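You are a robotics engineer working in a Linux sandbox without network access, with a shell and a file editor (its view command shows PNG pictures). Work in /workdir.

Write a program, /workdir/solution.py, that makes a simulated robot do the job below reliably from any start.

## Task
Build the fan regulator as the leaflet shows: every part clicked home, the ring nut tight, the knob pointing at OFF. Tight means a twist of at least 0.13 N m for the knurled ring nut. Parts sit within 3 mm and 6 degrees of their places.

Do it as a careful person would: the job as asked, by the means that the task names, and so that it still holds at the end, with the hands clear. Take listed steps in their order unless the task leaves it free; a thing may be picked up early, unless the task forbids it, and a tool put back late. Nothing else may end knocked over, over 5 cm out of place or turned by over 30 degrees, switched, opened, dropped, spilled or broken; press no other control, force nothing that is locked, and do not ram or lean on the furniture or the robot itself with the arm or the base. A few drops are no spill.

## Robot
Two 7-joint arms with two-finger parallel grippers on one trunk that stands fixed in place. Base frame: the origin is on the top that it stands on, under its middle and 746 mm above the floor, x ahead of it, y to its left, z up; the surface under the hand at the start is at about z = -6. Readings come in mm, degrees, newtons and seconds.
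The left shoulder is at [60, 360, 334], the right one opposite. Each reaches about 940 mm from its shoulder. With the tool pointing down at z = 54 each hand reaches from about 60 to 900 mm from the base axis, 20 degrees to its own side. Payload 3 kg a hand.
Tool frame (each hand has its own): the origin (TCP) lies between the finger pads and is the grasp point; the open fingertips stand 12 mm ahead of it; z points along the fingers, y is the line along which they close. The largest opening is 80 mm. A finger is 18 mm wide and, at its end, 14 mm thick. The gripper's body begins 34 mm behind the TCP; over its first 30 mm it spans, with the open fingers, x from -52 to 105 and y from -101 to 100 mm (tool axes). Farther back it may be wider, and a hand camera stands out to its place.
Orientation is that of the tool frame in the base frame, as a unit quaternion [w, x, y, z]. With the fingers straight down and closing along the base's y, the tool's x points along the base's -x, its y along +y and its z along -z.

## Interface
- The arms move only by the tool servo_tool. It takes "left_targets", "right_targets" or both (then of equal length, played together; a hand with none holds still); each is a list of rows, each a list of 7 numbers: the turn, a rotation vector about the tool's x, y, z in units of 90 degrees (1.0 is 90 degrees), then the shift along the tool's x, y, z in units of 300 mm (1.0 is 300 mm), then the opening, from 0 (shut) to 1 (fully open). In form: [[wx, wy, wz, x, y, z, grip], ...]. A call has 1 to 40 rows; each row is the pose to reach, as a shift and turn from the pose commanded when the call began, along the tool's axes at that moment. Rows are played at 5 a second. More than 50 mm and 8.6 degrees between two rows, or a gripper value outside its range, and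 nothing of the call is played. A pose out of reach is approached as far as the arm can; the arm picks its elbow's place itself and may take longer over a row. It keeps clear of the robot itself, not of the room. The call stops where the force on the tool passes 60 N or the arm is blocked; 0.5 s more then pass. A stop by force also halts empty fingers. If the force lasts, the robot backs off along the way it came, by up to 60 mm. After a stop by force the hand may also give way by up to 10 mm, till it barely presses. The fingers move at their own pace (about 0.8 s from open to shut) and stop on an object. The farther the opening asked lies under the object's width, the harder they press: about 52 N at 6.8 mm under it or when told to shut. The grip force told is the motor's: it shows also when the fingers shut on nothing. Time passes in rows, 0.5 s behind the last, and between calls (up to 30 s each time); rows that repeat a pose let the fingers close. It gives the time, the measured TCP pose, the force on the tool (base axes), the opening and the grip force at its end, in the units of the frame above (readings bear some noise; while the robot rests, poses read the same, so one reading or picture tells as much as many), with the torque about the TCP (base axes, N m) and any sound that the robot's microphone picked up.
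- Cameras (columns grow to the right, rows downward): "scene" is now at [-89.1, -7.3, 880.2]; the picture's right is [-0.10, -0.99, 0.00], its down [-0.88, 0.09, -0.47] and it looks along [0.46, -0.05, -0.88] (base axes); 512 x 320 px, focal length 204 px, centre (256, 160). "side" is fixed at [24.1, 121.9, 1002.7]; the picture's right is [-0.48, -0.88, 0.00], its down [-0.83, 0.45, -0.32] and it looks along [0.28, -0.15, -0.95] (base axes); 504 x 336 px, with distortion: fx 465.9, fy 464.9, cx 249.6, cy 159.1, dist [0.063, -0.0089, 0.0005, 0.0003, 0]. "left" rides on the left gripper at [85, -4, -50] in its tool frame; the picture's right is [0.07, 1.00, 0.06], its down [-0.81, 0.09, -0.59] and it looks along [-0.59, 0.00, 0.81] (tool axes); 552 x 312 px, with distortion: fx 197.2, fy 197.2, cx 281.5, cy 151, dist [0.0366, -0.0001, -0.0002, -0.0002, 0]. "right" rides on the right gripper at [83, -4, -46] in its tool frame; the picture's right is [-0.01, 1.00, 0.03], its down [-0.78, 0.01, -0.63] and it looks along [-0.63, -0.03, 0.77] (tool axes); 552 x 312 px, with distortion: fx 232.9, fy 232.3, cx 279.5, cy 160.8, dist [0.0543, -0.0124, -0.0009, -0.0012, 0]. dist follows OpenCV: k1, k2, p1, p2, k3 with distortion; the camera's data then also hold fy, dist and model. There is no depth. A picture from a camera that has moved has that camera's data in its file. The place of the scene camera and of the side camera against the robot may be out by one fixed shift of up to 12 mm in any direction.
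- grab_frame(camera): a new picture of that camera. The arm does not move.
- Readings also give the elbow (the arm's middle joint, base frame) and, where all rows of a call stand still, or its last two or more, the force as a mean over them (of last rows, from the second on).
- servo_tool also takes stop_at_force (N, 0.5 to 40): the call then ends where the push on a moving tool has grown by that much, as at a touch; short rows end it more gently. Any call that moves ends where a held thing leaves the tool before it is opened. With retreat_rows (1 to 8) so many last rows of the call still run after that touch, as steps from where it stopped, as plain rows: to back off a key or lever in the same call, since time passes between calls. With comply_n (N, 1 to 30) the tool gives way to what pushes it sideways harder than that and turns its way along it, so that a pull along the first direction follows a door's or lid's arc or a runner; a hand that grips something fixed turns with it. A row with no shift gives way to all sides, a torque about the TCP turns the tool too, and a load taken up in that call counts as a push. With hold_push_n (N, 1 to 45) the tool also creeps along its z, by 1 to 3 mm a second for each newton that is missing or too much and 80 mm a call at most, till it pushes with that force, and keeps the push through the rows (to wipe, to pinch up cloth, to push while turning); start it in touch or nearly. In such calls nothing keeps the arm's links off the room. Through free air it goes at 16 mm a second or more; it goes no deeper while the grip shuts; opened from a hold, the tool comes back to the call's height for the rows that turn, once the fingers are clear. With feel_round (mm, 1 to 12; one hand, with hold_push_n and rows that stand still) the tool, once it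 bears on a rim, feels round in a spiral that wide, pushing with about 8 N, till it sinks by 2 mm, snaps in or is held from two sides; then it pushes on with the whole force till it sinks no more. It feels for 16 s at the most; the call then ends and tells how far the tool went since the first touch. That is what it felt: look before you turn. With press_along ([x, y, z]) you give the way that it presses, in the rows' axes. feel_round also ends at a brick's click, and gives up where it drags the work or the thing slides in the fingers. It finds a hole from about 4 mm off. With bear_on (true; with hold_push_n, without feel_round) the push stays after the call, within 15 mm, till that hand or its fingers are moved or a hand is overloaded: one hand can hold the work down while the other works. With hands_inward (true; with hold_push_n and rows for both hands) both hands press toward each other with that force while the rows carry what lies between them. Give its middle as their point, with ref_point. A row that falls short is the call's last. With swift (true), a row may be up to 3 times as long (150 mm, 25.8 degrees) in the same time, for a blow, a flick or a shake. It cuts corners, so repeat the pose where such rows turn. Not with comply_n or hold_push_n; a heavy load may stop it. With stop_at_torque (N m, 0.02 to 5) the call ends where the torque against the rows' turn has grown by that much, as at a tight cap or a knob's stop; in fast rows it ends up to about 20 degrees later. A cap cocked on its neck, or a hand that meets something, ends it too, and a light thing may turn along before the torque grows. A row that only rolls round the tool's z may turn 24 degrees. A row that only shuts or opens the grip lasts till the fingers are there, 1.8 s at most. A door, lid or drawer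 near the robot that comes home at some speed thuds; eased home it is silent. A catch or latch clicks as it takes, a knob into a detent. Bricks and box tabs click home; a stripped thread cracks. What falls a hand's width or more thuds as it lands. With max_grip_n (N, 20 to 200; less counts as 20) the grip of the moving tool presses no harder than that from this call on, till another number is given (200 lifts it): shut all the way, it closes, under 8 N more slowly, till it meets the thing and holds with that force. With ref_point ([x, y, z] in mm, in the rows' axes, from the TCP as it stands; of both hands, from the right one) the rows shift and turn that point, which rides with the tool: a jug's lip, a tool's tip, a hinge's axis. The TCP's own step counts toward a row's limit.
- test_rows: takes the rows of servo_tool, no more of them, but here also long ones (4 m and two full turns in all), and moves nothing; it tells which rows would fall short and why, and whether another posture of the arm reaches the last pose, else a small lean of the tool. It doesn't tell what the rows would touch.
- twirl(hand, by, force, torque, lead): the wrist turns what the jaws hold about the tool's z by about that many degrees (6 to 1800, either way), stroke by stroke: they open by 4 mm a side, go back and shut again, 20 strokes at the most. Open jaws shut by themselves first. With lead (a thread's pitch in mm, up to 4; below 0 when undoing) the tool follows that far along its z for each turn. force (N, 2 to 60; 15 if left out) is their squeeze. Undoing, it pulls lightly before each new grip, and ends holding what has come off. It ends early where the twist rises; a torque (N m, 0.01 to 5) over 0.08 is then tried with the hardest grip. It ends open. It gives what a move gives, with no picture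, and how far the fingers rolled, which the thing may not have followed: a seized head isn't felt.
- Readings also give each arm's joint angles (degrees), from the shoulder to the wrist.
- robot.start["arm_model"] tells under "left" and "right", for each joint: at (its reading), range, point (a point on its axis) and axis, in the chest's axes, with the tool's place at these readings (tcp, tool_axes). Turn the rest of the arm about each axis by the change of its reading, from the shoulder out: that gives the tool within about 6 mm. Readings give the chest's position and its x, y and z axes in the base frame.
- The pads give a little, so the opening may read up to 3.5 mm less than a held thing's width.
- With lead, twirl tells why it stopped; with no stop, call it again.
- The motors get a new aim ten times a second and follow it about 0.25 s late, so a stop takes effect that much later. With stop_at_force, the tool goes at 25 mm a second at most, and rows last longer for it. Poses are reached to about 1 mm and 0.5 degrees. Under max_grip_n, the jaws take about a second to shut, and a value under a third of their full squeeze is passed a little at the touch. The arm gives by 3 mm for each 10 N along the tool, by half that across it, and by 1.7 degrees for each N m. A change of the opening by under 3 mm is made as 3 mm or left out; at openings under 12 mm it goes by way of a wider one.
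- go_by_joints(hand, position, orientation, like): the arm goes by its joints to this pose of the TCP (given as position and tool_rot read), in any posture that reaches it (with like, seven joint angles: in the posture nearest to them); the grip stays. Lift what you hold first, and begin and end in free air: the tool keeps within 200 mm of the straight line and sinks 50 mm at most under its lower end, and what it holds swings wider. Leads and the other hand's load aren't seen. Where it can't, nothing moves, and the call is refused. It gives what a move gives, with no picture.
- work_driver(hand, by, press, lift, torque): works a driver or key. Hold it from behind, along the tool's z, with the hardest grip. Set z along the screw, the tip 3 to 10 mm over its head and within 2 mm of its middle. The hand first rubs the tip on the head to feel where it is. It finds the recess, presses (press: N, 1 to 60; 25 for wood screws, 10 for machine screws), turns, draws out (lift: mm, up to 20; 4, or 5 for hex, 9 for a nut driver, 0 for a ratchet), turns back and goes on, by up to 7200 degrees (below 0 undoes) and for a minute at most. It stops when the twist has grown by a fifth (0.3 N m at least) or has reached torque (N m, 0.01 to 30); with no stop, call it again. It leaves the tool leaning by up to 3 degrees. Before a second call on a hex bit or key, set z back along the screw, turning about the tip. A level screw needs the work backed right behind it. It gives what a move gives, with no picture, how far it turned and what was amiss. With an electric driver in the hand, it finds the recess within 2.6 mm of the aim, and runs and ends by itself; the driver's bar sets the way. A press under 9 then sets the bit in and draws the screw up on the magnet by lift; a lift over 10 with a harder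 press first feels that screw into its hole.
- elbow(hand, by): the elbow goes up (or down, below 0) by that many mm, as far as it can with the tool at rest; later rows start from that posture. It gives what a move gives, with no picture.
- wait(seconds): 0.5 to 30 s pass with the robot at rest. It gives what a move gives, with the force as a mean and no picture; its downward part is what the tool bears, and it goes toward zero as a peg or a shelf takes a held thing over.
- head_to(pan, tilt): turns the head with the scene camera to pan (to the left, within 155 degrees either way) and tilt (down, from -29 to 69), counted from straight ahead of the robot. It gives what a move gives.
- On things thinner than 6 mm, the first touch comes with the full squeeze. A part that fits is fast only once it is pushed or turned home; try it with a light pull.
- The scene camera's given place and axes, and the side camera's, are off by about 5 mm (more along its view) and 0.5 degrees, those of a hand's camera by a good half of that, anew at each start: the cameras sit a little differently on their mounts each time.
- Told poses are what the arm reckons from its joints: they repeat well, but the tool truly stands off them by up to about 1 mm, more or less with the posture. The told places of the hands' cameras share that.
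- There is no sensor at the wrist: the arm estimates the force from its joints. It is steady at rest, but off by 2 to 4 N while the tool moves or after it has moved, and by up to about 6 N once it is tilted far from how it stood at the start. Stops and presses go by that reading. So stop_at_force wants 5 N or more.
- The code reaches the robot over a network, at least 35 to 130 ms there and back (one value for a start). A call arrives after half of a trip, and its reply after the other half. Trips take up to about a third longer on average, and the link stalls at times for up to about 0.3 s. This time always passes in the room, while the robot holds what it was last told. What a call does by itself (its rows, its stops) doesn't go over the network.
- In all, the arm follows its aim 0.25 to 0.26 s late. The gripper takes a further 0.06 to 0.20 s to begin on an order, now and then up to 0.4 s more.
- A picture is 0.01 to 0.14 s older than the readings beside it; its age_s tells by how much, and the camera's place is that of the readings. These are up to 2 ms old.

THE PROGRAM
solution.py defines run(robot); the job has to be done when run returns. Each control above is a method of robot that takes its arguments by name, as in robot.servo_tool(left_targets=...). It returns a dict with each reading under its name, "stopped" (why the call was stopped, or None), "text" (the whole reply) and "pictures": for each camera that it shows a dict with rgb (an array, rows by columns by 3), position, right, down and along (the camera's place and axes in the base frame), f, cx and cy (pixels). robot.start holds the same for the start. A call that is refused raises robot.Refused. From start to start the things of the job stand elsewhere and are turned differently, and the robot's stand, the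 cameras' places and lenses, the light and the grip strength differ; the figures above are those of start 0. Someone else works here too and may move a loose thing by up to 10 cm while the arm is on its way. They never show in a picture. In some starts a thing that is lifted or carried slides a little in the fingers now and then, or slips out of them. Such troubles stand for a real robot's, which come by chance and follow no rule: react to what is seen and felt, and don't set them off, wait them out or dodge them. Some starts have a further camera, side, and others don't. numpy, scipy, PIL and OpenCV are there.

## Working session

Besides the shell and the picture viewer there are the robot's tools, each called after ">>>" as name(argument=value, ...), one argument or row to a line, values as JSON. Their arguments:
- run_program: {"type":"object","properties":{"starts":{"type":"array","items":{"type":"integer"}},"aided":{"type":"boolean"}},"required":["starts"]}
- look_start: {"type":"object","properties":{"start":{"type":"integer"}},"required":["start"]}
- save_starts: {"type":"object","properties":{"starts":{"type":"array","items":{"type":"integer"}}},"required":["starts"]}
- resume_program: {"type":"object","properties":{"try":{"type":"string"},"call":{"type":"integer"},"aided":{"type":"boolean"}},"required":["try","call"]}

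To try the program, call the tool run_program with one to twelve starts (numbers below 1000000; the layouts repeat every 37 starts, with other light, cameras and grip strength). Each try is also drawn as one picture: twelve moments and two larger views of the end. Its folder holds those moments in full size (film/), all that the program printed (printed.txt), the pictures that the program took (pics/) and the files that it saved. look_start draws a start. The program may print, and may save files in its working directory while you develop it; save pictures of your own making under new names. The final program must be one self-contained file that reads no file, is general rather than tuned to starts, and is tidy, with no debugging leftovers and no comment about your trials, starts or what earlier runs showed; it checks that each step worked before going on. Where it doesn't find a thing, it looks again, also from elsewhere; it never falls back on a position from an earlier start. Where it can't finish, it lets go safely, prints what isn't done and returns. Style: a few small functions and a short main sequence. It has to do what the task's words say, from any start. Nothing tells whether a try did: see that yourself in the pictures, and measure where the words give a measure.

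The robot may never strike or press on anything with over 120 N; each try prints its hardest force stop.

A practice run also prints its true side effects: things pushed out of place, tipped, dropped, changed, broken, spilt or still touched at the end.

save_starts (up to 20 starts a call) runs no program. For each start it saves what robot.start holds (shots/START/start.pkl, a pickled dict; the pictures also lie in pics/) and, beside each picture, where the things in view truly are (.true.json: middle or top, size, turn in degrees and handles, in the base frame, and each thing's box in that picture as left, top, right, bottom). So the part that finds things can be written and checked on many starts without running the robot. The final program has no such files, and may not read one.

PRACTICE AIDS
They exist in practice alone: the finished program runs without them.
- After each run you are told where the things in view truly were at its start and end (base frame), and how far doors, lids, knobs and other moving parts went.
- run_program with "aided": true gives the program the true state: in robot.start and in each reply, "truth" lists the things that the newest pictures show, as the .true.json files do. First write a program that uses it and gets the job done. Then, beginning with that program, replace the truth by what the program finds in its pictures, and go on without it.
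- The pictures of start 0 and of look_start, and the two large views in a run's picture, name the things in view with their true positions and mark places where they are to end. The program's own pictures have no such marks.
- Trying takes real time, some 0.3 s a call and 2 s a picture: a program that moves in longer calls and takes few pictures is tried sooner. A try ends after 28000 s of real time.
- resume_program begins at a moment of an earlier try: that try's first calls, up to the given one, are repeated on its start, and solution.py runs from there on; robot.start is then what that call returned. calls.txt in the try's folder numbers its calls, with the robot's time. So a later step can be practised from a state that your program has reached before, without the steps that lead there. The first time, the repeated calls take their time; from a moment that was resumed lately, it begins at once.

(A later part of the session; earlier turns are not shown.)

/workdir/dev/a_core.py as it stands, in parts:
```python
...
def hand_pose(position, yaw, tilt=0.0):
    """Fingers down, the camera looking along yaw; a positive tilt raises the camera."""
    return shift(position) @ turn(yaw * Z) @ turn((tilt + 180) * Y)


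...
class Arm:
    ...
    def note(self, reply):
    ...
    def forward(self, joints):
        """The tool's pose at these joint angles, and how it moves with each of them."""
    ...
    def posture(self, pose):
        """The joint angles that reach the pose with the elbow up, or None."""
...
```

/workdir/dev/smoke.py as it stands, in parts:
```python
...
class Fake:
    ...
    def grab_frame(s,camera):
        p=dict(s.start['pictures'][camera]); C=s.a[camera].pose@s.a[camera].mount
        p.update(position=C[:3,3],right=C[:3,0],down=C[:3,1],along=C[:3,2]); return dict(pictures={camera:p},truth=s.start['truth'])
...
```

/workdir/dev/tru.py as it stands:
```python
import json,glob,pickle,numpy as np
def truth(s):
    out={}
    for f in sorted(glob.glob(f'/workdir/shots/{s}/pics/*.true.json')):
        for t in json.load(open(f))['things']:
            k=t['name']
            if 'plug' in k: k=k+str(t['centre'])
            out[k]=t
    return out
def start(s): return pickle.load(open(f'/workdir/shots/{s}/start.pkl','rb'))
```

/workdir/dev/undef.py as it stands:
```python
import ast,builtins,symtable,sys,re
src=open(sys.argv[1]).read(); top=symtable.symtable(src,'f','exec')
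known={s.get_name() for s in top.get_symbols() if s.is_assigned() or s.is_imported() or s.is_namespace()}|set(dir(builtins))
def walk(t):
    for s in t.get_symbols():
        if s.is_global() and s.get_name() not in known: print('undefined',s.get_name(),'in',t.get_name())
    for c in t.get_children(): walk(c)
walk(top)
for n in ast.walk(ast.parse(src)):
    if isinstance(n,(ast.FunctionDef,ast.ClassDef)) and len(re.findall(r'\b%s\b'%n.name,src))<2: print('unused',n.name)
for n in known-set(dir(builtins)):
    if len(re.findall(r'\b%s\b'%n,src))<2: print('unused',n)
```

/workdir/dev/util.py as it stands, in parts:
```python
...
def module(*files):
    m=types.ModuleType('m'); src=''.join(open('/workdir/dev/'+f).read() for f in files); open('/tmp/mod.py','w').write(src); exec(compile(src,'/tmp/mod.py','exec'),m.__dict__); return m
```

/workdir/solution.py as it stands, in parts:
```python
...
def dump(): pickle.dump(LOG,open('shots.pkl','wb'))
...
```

View /workdir/dev/m.png

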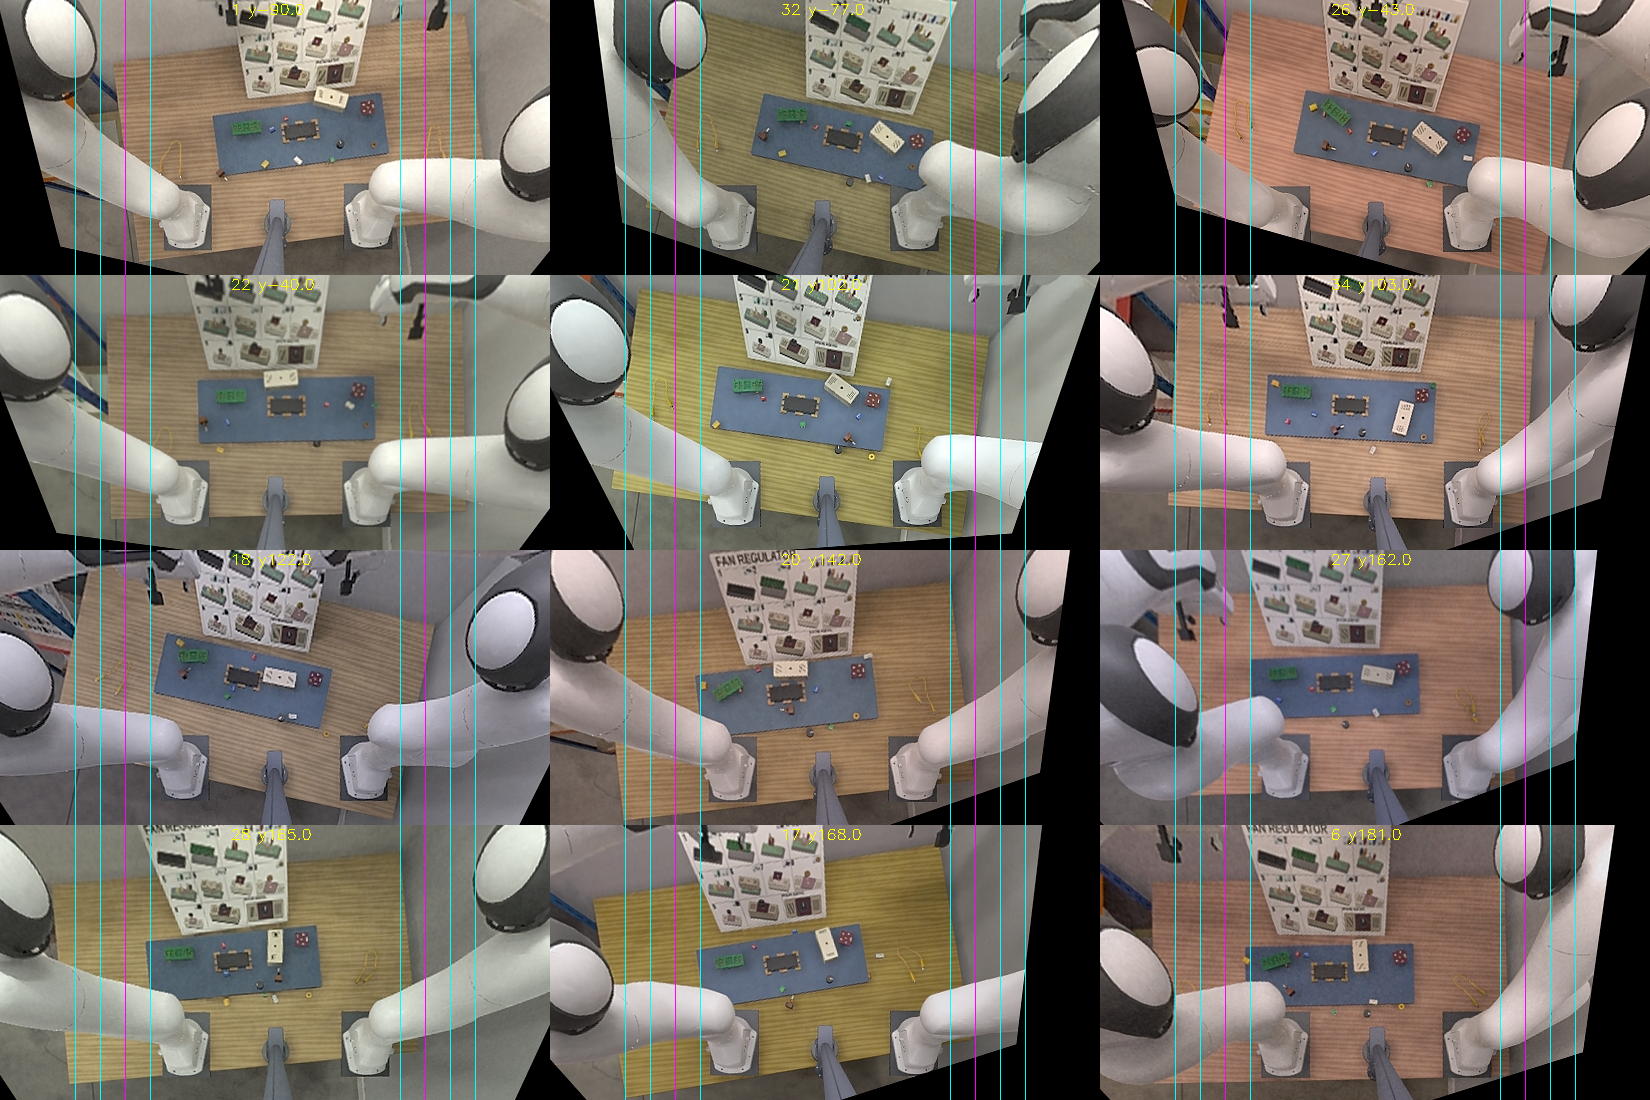

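```bash
cd /workdir/dev && cat > w2.py <<'E'
from util import *
import tru as TR,os
M=module('a_core.py')
for n in sorted(map(int,os.listdir('/workdir/shots'))):
    s=TR.start(n)
    if n in (0,37,1,38,3,40,6,18,27,28,17,20): print(n,*[np.round(s[k+j]).astype(int).tolist() for k in ('right','left') for j in ('_position','_joint angles')])
r=types.SimpleNamespace(start=TR.start(18)); a=M.Arm(r,'right',[])
for q in ([0,-32,0,100,0,112,0],[10,-5,0,65,0,120,10],[10,-10,0,70,0,120,10],[10,-10,0,60,0,130,10],[0,-15,0,75,0,120,0]): print(q,a.forward(q)[0][:3])
print(TR.start(18)['arm_model']['right']['range'])
E
python w2.py; cat a_core.py > /workdir/solution.py; cat >> /workdir/solution.py <<'E'
import pickle
np.set_printoptions(suppress=True,linewidth=200,precision=1)
def run(robot):
    a=Arm(robot,'right',[]); l=Arm(robot,'left',[]); S=[]
    def go(a,pose,like=None):
        like=a.posture(pose) if like is None else np.array(like,float); t=a.reply['t']; d=like-a.joints
        try: r=a.note(robot.go_by_joints(hand=a.side,position=pose[:3,3].tolist(),orientation=np.roll(Rotation.from_matrix(pose[:3,:3]).as_quat(),1).tolist(),like=like.tolist()))
        except robot.Refused as e: print('REFUSED',pose[:3,3],e); return
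        print('dq',d.round(),'dt %.1f'%(r['t']-t),'off',a.joints-like,a.position-pose[:3,3],r['stopped'] or '')
    def look():
        r=robot.grab_frame(camera='right'); S.append(dict(pic=r['pictures']['right']))
    P=[10,-10,0,70,0,120,10]
    go(l,l.forward(P)[0],P); a.reply=l.reply; go(a,a.forward(P)[0],P); print(a.reply['text'][:300])
    go(a,hand_pose([350,-330,250],-130,20)); look()
    go(a,hand_pose([400,-300,250],-90,20)); look()
    go(a,hand_pose([400,-300,80],0,0)); go(a,hand_pose([400,-300,80],10,0)); go(a,hand_pose([400,-300,80],170,0))
    go(a,hand_pose([300,300,90],170,0)); go(a,hand_pose([300,0,90],170,30)); go(a,hand_pose([300,0,90],60,50)); go(a,hand_pose([250,-250,80],60,0));  go(a,hand_pose([250,-250,80],60,0))
    go(a,hand_pose([330,0,80],50,-25)); go(a,hand_pose([330,0,80],-130,50)); go(a,hand_pose([330,0,80],-40,50))
    go(a,hand_pose([60,0,200],90,0))
    go(a,hand_pose([450,-250,300],0,0)); go(a,hand_pose([740,-330,300],0,0))
    pickle.dump(S,open('shots.pkl','wb'))
E
```

```text
0 [418, -302, 278] [4, -29, 5, 156, 3, 53, 7] [581, 178, 273] [13, 4, 6, 122, -1, 54, 20]
1 [477, -346, 331] [1, -23, 1, 142, 0, 60, 2] [567, 106, 258] [23, 8, 4, 120, -1, 52, 27]
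3 [566, -385, 322] [-3, -6, 0, 128, 0, 59, -3] [546, 203, 279] [12, -3, 6, 130, 0, 53, 18]
6 [638, 8, 261] [29, 28, 5, 91, -2, 62, 34] [448, 432, 352] [-11, -28, 0, 144, 0, 64, -11]
17 [537, -260, 304] [6, -8, 6, 133, 1, 56, 11] [468, 261, 334] [7, -22, 6, 142, 3, 61, 12]
18 [524, -176, 264] [-17, -4, 38, 133, 4, 50, 19] [480, 288, 281] [6, -17, 4, 145, 1, 52, 9]
20 [610, -173, 325] [14, 6, 5, 112, -1, 62, 19] [587, 226, 322] [10, 0, 5, 120, 0, 60, 14]
27 [644, 20, 301] [30, 28, 4, 84, -2, 68, 34] [396, 478, 262] [-23, -29, 4, 158, 3, 50, -21]
28 [609, -212, 348] [11, 3, 4, 113, 0, 64, 15] [570, 374, 342] [1, -7, -2, 125, 0, 62, -1]
37 [587, -324, 269] [4, 1, 0, 127, 0, 52, 4] [528, 187, 287] [15, -5, 6, 132, 1, 53, 20]
38 [519, -424, 264] [-9, -9, 1, 140, 0, 49, -8] [676, 54, 259] [26, 28, 0, 90, 0, 62, 26]
[0, -32, 0, 100, 0, 112, 0] [[  -1.     -0.      0.    375.64]
 [  -0.      1.      0.   -360.28]
 [  -0.      0.     -1.    659.05]]
[10, -5, 0, 65, 0, 120, 10] [[  -1.     -0.      0.    487.36]
 [  -0.      1.      0.   -284.94]
 [  -0.      0.     -1.    712.42]]
[10, -10, 0, 70, 0, 120, 10] [[  -1.     -0.      0.    459.52]
 [  -0.      1.      0.   -289.84]
 [  -0.      0.     -1.    715.96]]
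[10, -10, 0, 60, 0, 130, 10] [[  -1.     -0.      0.    410.12]
 [  -0.      1.      0.   -298.56]
 [  -0.      0.     -1.    762.54]]
[0, -15, 0, 75, 0, 120, 0] [[  -1.     -0.      0.    437.21]
 [  -0.      1.      0.   -360.29]
 [  -0.      0.     -1.    717.02]]
[[-164.0, 164.0], [-99.0, 99.0], [-164.0, 164.0], [6.0, 174.0], [-164.0, 164.0], [-33.0, 179.0], [-209.0, 119.0]]
```

>>> run_program(
  starts=[18],
  aided=true,
)

```text
start 18: the program ran to its end; ended at 47 s after 20 calls; force stops 4, the hardest at 97 N; side effects: none; picture: runs/024_start18/film.png
truly, at the start (base frame, mm): dial plate middle [372.0, -157.0, 22.0], turned 165.0 degrees; circuit board middle [458.0, 314.0, 23.0], turned 89.0 degrees; rotary switch middle [397.0, 345.0, 21.0], turned -51.0 degrees; large capacitor middle [513.0, 368.0, 14.0], turned 147.0 degrees; medium capacitor middle [338.0, 163.0, 13.0], turned 75.0 degrees; small capacitor middle [461.0, 80.0, 12.0], turned -108.0 degrees; ceramic resistor middle [228.0, -71.0, 13.0], turned -3.0 degrees; terminal block middle [306.0, 184.0, 13.0], turned -137.0 degrees; regulator cover middle [368.0, -19.0, 25.0], turned 79.0 degrees; knurled ring nut middle [162.0, -205.0, 1.0], turned 96.0 degrees; regulator knob middle [222.0, -26.0, 17.0], turned 42.0 degrees; fan regulator leaflet middle [618.0, 58.0, 130.0], turned -100.0 degrees; regulator base middle [380.0, 122.0, 18.0], turned -102.0 degrees; regulator kit board middle [371.0, 124.0, 8.0], turned -102.0 degrees; yellow link lead middle [413.0, 611.0, -1.0]
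truly, at the end (base frame, mm): dial plate middle [367.0, -174.0, 21.0], turned 151.0 degrees; circuit board middle [458.0, 314.0, 23.0], turned 89.0 degrees; rotary switch middle [397.0, 345.0, 21.0], turned -51.0 degrees; large capacitor middle [513.0, 368.0, 14.0], turned 147.0 degrees; medium capacitor middle [338.0, 163.0, 13.0], turned 75.0 degrees; small capacitor middle [461.0, 80.0, 12.0], turned -108.0 degrees; ceramic resistor middle [228.0, -71.0, 13.0], turned -3.0 degrees; terminal block middle [306.0, 184.0, 13.0], turned -137.0 degrees; regulator cover middle [501.0, -205.0, 13.0], turned 6.0 degrees; knurled ring nut middle [162.0, -205.0, 1.0], turned 96.0 degrees; regulator knob middle [222.0, -26.0, 17.0], turned 42.0 degrees; yellow link lead middle [238.0, -423.0, 0.0]; regulator base middle [380.0, 122.0, 18.0], turned -102.0 degrees; regulator kit board middle [371.0, 124.0, 8.0], turned -102.0 degrees; yellow link plug middle [194.0, -362.0, 2.0], turned 40.0 degrees
79.9
left_grip_force: 0.0
left_joint angles: [5.6, -9.9, 3.5, 69.8, 0.8, 120.2, 9.4]
left_elbow: [86.0, 352.0, 659.1]
right_position:
dq [ -9. -41.  -1. 108.  23. -78. 105.] dt 3.7 off [-39.2 -12.6  42.6  -4.5  39.5  25.7 -27.4] [ 0.  -0.4 -0.1] 
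dq [ 41.  34. -43. -12. -36. -18. -12.] dt 2.1 off [-0.3 -0.1  0.4  0.   0.2  0.1 -0.4] [0.4 0.3 0. ] 
dq [  8.  32.  -0.   4. -27. -38. -64.] dt 2.3 off [-1.8 -0.   1.8  0.   0.3  0.  -0.4] [-0.1  0.1 -0.1] 
dq [  2.   0.  -2.  -0.  -0.  -0. -10.] dt 1.0 off [-2.5 -0.   2.5  0.  -0.2  0.1 -0. ] [-0.1  0.3 -0.2] 
dq [   2.    0.   -2.   -0.    0.   -0. -160.] dt 4.5 off [-3.2  0.1  3.  -0.1 -0.8  0.2  0.7] [ 0.2  0.1 -0.3] 
dq [ 63.  41.  -3. -76.   1.  34.  59.] dt 3.1 off [ 0.6  0.1 -0.7 -0.1  0.8  0.1 -0.3] [-0.2 -0.1 -0.3] 
dq [-11. -33.   1.  58. -73. -17.  56.] dt 2.5 off [-0.8  0.1  0.9 -0.  -0.7  0.2  0.5] [ 0.1 -0.5 -0.4] 
dq [ -1.  22.  -1. -37.  71.  56.  42.] dt 2.4 off [-0.6  0.1  0.5 -0.  -0.   0.   0.2] [0.2 0.1 0.1] 
dq [-27. -46.  -0.  76.   2. -80. -28.] dt 2.1 off [ -2.4  40.2  26.7 -56.7  37.7  41.9 -14. ] [  6.9 323.8  -5.7] stopped (right hand): the force on the tool passed its limit at 60 N (the readings are from after the stop); the commanded pose is now the measured one
dq [  2. -40. -27.  57. -38. -42.  14.] dt 2.9 off [ -65.4   33.5   81.4  -21.5  118.4  -29.  -104.8] [-0.3 -0.4  0.5] 
dq [  91.   -2.  -81.   -7. -112.    2.  134.] dt 3.9 off [-2.9  0.1  3.8 -0.2  4.2 -0.1 -3.7] [ 0.5  0.1 -0.1] 
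dq [   3.   18.   -4.    0.   -6.  -43. -174.] dt 4.8 off [ -95.9   28.1   67.9   -4.5 -165.   113.5   99. ] [-0.2 -0.4  0.3] 
dq [ 79. -43. -68. -18. 223.   9. 106.] dt 2.2 off [ -60.4   26.6   65.8   10.9 -187.    -7.7  -89. ] [  9.1   4.7 -26.2] stopped (right hand): the force on the tool passed its limit at 72 N (the readings are from after the stop); the commanded pose is now the measured one
REFUSED [ 60.   0. 200.] it found no way there; nothing moved
dq [ 38. -71. -66.   1. 124.   5.  78.] dt 1.4 off [ -33.3   64.2   63.    -1.7 -110.8   -3.8  -74.5] [ -98.7  226.9 -251.1] stopped (right hand): the force on the tool passed its limit at 97 N (the readings are from after the stop); the commanded pose is now the measured one
dq [ 20. -17. -63. -57. 111.  15.  61.] dt 2.4 off [ -9.3   7.5  27.9  24.6 -47.9  -6.3 -26.7] [-131.    97.1 -201.9] stopped (right hand): the force on the tool passed its limit at 97 N (the readings are from after the stop); the commanded pose is now the measured one
```

```bash
cd /workdir/dev && ls -la && wc -l *.py && cat mkd.sh && cat a_core.py
```

```text
total 4056
drwxr-xr-x 4 agent agent    4096 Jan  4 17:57 .
drwxr-xr-x 7 agent agent    4096 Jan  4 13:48 ..
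drwxr-xr-x 2 agent agent    4096 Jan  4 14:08 __pycache__
-rw-r--r-- 1 agent agent   10829 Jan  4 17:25 a_core.py
-rw-r--r-- 1 agent agent   10642 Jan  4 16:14 b_fit.py
-rwxr-xr-x 1 agent agent     291 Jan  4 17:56 bad.sh
-rw-r--r-- 1 agent agent    2327 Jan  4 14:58 c1.py
-rw-r--r-- 1 agent agent     769 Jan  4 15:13 c10.py
-rw-r--r-- 1 agent agent    1330 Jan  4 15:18 c11.py
-rw-r--r-- 1 agent agent    1097 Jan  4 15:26 c12.py
-rw-r--r-- 1 agent agent     715 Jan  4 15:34 c13.py
-rw-r--r-- 1 agent agent    1315 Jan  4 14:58 c2.py
-rw-r--r-- 1 agent agent    1081 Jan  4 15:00 c3.py
-rw-r--r-- 1 agent agent     583 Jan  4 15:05 c4.py
-rw-r--r-- 1 agent agent     973 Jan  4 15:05 c5.py
-rw-r--r-- 1 agent agent     476 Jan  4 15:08 c6.py
-rw-r--r-- 1 agent agent    2611 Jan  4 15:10 c7.py
-rw-r--r-- 1 agent agent     925 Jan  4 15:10 c8.py
-rw-r--r-- 1 agent agent    2527 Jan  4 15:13 c9.py
-rw-r--r-- 1 agent agent    5259 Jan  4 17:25 c_kit.py
-rw-r--r-- 1 agent agent    5954 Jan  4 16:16 d_move.py
-rw-r--r-- 1 agent agent     660 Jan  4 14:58 data.py
-rw-r--r-- 1 agent agent    2547 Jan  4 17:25 dbg.py
-rw-r--r-- 1 agent agent   12784 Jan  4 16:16 e_see.py
-rw-r--r-- 1 agent agent    8970 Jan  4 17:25 f_plan.py
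-rw-r--r-- 1 agent agent     147 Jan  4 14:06 fake.py
-rw-r--r-- 1 agent agent    6630 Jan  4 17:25 g_bench.py
-rw-r--r-- 1 agent agent    1031 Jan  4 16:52 h1.py
-rw-r--r-- 1 agent agent    1813 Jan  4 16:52 h2.py
-rw-r--r-- 1 agent agent    1003 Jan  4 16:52 h3.py
-rw-r--r-- 1 agent agent   13598 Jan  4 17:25 h_work.py
-rwxr-xr-x 1 agent agent     173 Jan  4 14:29 lg.sh
-rw-r--r-- 1 agent agent    2178 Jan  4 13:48 lib0.py
-rw-r--r-- 1 agent agent 2822334 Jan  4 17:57 m.png
-rw-r--r-- 1 agent agent 1030071 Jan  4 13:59 m2.png
-rw-r--r-- 1 agent agent    1901 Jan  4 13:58 meas.py
-rwxr-xr-x 1 agent agent      61 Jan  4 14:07 mk.sh
-rwxr-xr-x 1 agent agent     179 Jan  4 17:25 mkd.sh
-rw-r--r-- 1 agent agent     619 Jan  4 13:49 mont.py
drwxr-xr-x 2 agent agent    4096 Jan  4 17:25 old
-rw-r--r-- 1 agent agent    2417 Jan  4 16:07 p1.py
-rw-r--r-- 1 agent agent     563 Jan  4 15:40 p2.py
-rw-r--r-- 1 agent agent     575 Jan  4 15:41 p3.py
-rw-r--r-- 1 agent agent    1197 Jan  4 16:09 p4.py
-rw-r--r-- 1 agent agent     366 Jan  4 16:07 p5.py
-rw-r--r-- 1 agent agent     725 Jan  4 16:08 p6.py
-rw-r--r-- 1 agent agent     422 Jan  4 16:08 p7.py
-rw-r--r-- 1 agent agent    1003 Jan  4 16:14 p8.py
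-rw-r--r-- 1 agent agent      15 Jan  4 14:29 resume.txt
-rw-r--r-- 1 agent agent    1959 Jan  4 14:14 smoke.py
-rwxr-xr-x 1 agent agent     174 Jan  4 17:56 sp.sh
-rw-r--r-- 1 agent agent     366 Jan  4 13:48 tru.py
-rw-r--r-- 1 agent agent     678 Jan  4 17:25 undef.py
-rw-r--r-- 1 agent agent    2008 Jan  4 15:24 util.py
-rw-r--r-- 1 agent agent     202 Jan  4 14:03 v1.py
-rw-r--r-- 1 agent agent     308 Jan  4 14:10 v2.py
-rw-r--r-- 1 agent agent     786 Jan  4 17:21 v3.py
-rw-r--r-- 1 agent agent     699 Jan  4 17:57 w1.py
-rw-r--r-- 1 agent agent     567 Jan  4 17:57 w2.py
   275 a_core.py
   229 b_fit.py
    32 c1.py
    12 c10.py
    19 c11.py
    20 c12.py
    12 c13.py
    17 c2.py
    13 c3.py
    10 c4.py
    14 c5.py
    10 c6.py
    41 c7.py
    15 c8.py
    30 c9.py
    90 c_kit.py
   128 d_move.py
    13 data.py
    43 dbg.py
   231 e_see.py
   151 f_plan.py
     5 fake.py
   139 g_bench.py
    15 h1.py
    30 h2.py
    16 h3.py
   290 h_work.py
    38 lib0.py
    30 meas.py
    10 mont.py
    41 p1.py
     9 p2.py
    12 p3.py
    12 p4.py
     6 p5.py
    16 p6.py
    11 p7.py
    11 p8.py
    34 smoke.py
    10 tru.py
    12 undef.py
    35 util.py
     5 v1.py
     6 v2.py
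    13 v3.py
    14 w1.py
     9 w2.py
  2234 total
#!/bin/bash
cd /workdir/dev; cat a_core.py b_fit.py c_kit.py d_move.py e_see.py f_plan.py g_bench.py h_work.py dbg.py > /workdir/solution.py; python undef.py /workdir/solution.py
"""Builds the fan regulator as its leaflet shows.

The hands' cameras find each part by its colour and measure it by fitting its shape to
several pictures. Parts that lie on a side are stood up on the mat, then each is set in its
place and pressed home. Lengths are in mm, angles in degrees, poses are 4 x 4 matrices.
"""
import collections
import copy
import functools
import itertools
import re

import cv2
import numpy as np
from scipy.spatial.transform import Rotation

X, Y, Z = np.eye(3)
log = print  # DEBUG


class Failed(Exception):
    """A step did not work."""


def best(options):
    """Of pairs of a score and an option, the option that scores highest."""
    return max(options, key=lambda pair: pair[0])[1]


# ---------------------------------------------------------------- geometry

def shift(*offset):
    pose = np.eye(4)
    pose[:3, 3] = offset[0] if len(offset) == 1 else offset
    return pose


def turn(rotvec):
    pose = np.eye(4)
    pose[:3, :3] = cv2.Rodrigues(np.radians(np.asarray(rotvec, float)))[0]
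    return pose


def rotvec_of(pose):
    return Rotation.from_matrix(pose[:3, :3]).as_rotvec(degrees=True)


def placed(pose, position):
    """The pose's orientation at another position."""
    return shift(np.asarray(position) - pose[:3, 3]) @ pose


def apply(pose, points):
    return np.asarray(points) @ pose[:3, :3].T + pose[:3, 3]


inv = np.linalg.inv
norm = np.linalg.norm


def unit(v):
    return v / (norm(v, axis=-1, keepdims=True) + 1e-12)


def wrap(angle, about=0.0):
    return (angle - about + 180.0) % 360.0 - 180.0 + about


def bearing(v):
    return np.degrees(np.arctan2(v[1], v[0]))


def angle_between(a, b):
    return np.degrees(np.arccos(np.clip(unit(a) @ unit(b), -1, 1)))


def swing(a, b):
    """The shortest turn that takes direction a to b, as a rotation vector."""
    return unit(np.cross(a, b)) * angle_between(a, b)


def are_near(a, b, mm, degrees):
    return norm(a[:3, 3] - b[:3, 3]) < mm and norm(rotvec_of(inv(a) @ b)) < degrees


def hand_pose(position, yaw, tilt=0.0):
    """Fingers down, the camera looking along yaw; a positive tilt raises the camera."""
    return shift(position) @ turn(yaw * Z) @ turn((tilt + 180) * Y)


def line(start, goal, step=40.0, share=1.0):
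    """Poses from start to goal, or over a share of that way, close enough together to be rows."""
    way, spin = goal[:3, 3] - start[:3, 3], rotvec_of(inv(start) @ goal)
    count = int(max(norm(way) / step, norm(spin) / 7.5)) + 1
    return [shift(way * t) @ start @ turn(spin * t) for t in np.linspace(0, share, count + 1)[1:]]


def through(start, waypoints):
    return [pose for a, b in zip([start] + waypoints, waypoints) for pose in line(a, b)]


# ---------------------------------------------------------------- arms

class View:
    """A picture of a hand's camera, with the tool's pose at that moment."""

    def __init__(self, picture, tool, arm):
        self.tool, self.arm, self.width = tool, arm, arm.width
        self.rgb = np.asarray(picture["rgb"], np.float32)
        self.focal = np.array([picture["f"], picture.get("fy", picture["f"])])
        self.centre = np.array([picture["cx"], picture["cy"]]) - 0.5
        self.dist = np.asarray(picture.get("dist", np.zeros(5)), float)

    @property
    def camera(self):
        return self.tool @ self.arm.mount

    def project(self, points):
        local = apply(inv(self.camera), points)
        depth = np.maximum(local[..., 2], 1.0)
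        x, y = np.clip(local[..., 0] / depth, -2, 2), np.clip(local[..., 1] / depth, -1.2, 1.2)
        k1, k2, p1, p2, k3 = self.dist
        r2 = np.minimum(x * x + y * y, 1.3 * np.sum((self.centre / self.focal) ** 2))
        radial = 1 + r2 * (k1 + r2 * (k2 + r2 * k3))
        bent = [x * radial + 2 * p1 * x * y + p2 * (r2 + 2 * x * x),
                y * radial + 2 * p2 * x * y + p1 * (r2 + 2 * y * y)]
        return np.stack(bent, -1) * self.focal + self.centre

    def rays(self, pixels):
        flat = (np.asarray(pixels, float).reshape(-1, 1, 2) - self.centre) / self.focal
        flat = cv2.undistortPoints(flat, np.eye(3), self.dist)[:, 0]
        return unit(np.c_[flat, np.ones(len(flat))]) @ self.camera[:3, :3].T

    def on_plane(self, pixels, height):
        rays, eye = self.rays(pixels), self.camera[:3, 3]
        return eye + rays * ((height - eye[2]) / np.minimum(rays[:, 2:], -1e-3))


def camera_pose(picture):
    pose = shift(picture["position"])
    pose[:3, :3] = np.array([picture["right"], picture["down"], picture["along"]]).T
    return pose


class Arm:
    EASY_JOINTS = np.array([[-100, -45, -1, 60, -60, 10, -175], [100, 60, 1, 160, 60, 140, 85]])
    LAST_JOINTS = np.array([[-150, -70, -2, 32, -115, -25, -203], [150, 90, 2, 173, 115, 170, 113]])

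    def __init__(self, robot, side, sounds):
        self.robot, self.side, self.sounds = robot, side, sounds
        self.sign = 1 if side == "left" else -1
        model, chest = robot.start["arm_model"][side], robot.start["chest position"]
        self.links = list(zip(np.add(model["point"], chest), np.array(model["axis"]), model["at"]))
        self.shoulder = self.links[0][0]
        self.opening, self.load = 80.0, None
        self.note(robot.start)
        self.first_pose = self.pose
        self.mount = self.told_mount = inv(self.pose) @ camera_pose(robot.start["pictures"][side])

    def note(self, reply):
        w, x, y, z = reply[self.side + "_tool_rot"]
        self.pose = shift(reply[self.side + "_position"])
        self.pose[:3, :3] = Rotation.from_quat([x, y, z, w]).as_matrix()
        self.width = reply[self.side + "_width"]
        self.force = np.array(reply[self.side + "_contact_force"])
        self.joints = np.array(reply[self.side + "_joint angles"])
        self.elbow = np.array(reply[self.side + "_elbow"])
        self.sounds += re.findall(r"\w+", str(reply.get("heard") or ""))
        self.reply = reply  # DEBUG
        return reply

    @property
    def position(self):
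        return self.pose[:3, 3]

    def look(self):
        reply = self.robot.grab_frame(camera=self.side)
        picture = reply["pictures"][self.side]
        return View(picture, camera_pose(picture) @ inv(self.told_mount), self)

    def rows(self, poses):
        rows, spin = [], np.zeros(3)
        for step in inv(self.pose) @ np.array(poses):
            short = rotvec_of(step)
            spin = min(short, short - 360 * unit(short), key=lambda option: norm(option - spin))
            rows.append(np.r_[spin / 90, step[:3, 3] / 300, self.opening / 80].tolist())
        return {self.side + "_targets": rows}

    def play(self, poses, **options):
        """Runs through the poses; tells whether something stopped the arm."""
        for first in range(0, len(poses), 30):
            batch = line(self.pose, poses[first]) + poses[first + 1:first + 30]
            if self.note(self.robot.servo_tool(**self.rows(batch[:40]), **options))["stopped"]:
                return True
        return False

    def is_at(self, pose, mm, degrees):
        return are_near(self.pose, pose, mm, degrees)

    def move(self, goal, step=40.0, **options):
        return self.play(line(self.pose, goal, step), **options)

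    def settle(self, goal):
        """Takes out what is left of the way to the goal, bit by bit because short moves overshoot."""
        for _ in range(4):
            if not self.is_at(goal, 0.5, 0.5):
                self.play(line(self.pose, goal, share=0.6))

    def wait(self):
        self.note(self.robot.wait(seconds=0.5))

    def set_opening(self, opening, **options):
        self.opening = float(np.clip(opening, 0, 80))
        self.play([self.pose], **options)

    def can_follow(self, poses):
        poses = poses[::-(len(poses) // 40 + 1)][::-1]
        try:
            reply = self.robot.test_rows(**self.rows(poses))
        except self.robot.Refused as refusal:
            log("   refused", refusal)  # DEBUG
            return False
        if "fall short" in reply["text"]: log("   short", self.side, poses[-1][:3, 3], self.posture(poses[-1]), len(poses), reply["text"].split("(")[1][:50])  # DEBUG
        return "fall short" not in reply["text"]

    def raise_elbow(self):
        """The elbow creeps sideways as the wrist turns; this keeps it up and off the walls."""
        out = apply(self.pose, -150 * Z) - self.shoulder
        if abs(self.joints[2]) > 35 or abs(unit(np.cross(out, Z)) @ (self.elbow - self.shoulder)) > 110:
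            self.note(self.robot.elbow(hand=self.side, by=150))

    def forward(self, joints):
        """The tool's pose at these joint angles, and how it moves with each of them."""
        pose, points, axes = np.eye(4), [], []
        for (point, axis, first), angle in zip(self.links, joints):
            points.append(apply(pose, point))
            axes.append(pose[:3, :3] @ axis)
            pose = pose @ shift(point) @ turn((angle - first) * axis) @ shift(-point)
        pose = pose @ self.first_pose
        return pose, np.c_[np.radians(np.cross(axes, pose[:3, 3] - points)), axes].T

    def posture(self, pose):
        """The joint angles that reach the pose with the elbow up, or None."""
        heading = bearing(apply(pose, -150 * Z) - self.shoulder)
        yaw = bearing(-(turn(swing(pose[:3, 2], -Z)) @ pose)[:3, 0])
        joints = np.array([-self.sign * heading, 25, 0, 120, 0, 45, self.sign * (yaw - heading)])
        for _ in range(14):
            reached, slopes = self.forward(joints)
            error = np.r_[pose[:3, 3] - reached[:3, 3], rotvec_of(pose @ inv(reached))]
            if norm(error) < 0.3:
                return np.r_[joints[:6], wrap(joints[6], -45)]
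            slopes[:, 2] = 0
            step = np.linalg.solve(slopes.T @ slopes + 1e-3 * np.eye(7), slopes.T @ error)
            joints = joints + step * min(1, 30 / abs(step).max())
        return None

    def strain(self, pose):
        """Zero for an easy pose, about one at a joint's limit, infinite beyond."""
        joints = self.posture(pose)
        if joints is None:
            return np.inf
        used = np.maximum((joints - self.EASY_JOINTS) / (self.LAST_JOINTS - self.EASY_JOINTS), 0)
        return np.sum(used ** 2) if used.max() < 1 else np.inf

    def sweep(self, start, goal):
        """Poses from start to goal with the joints turning evenly, so that none runs into a limit."""
        first, last = self.posture(start), self.posture(goal)
        if first is None or last is None:
            return line(start, goal)
        fine = [self.forward(joints)[0] for joints in np.linspace(first, last, int(abs(last - first).max() / 1.5) + 2)]
        poses = [start]
        for pose, beyond in zip(fine, fine[1:]):
            if len(line(poses[-1], beyond)) > 1:
                poses.append(pose)
        return poses[1:] + [goal]
```

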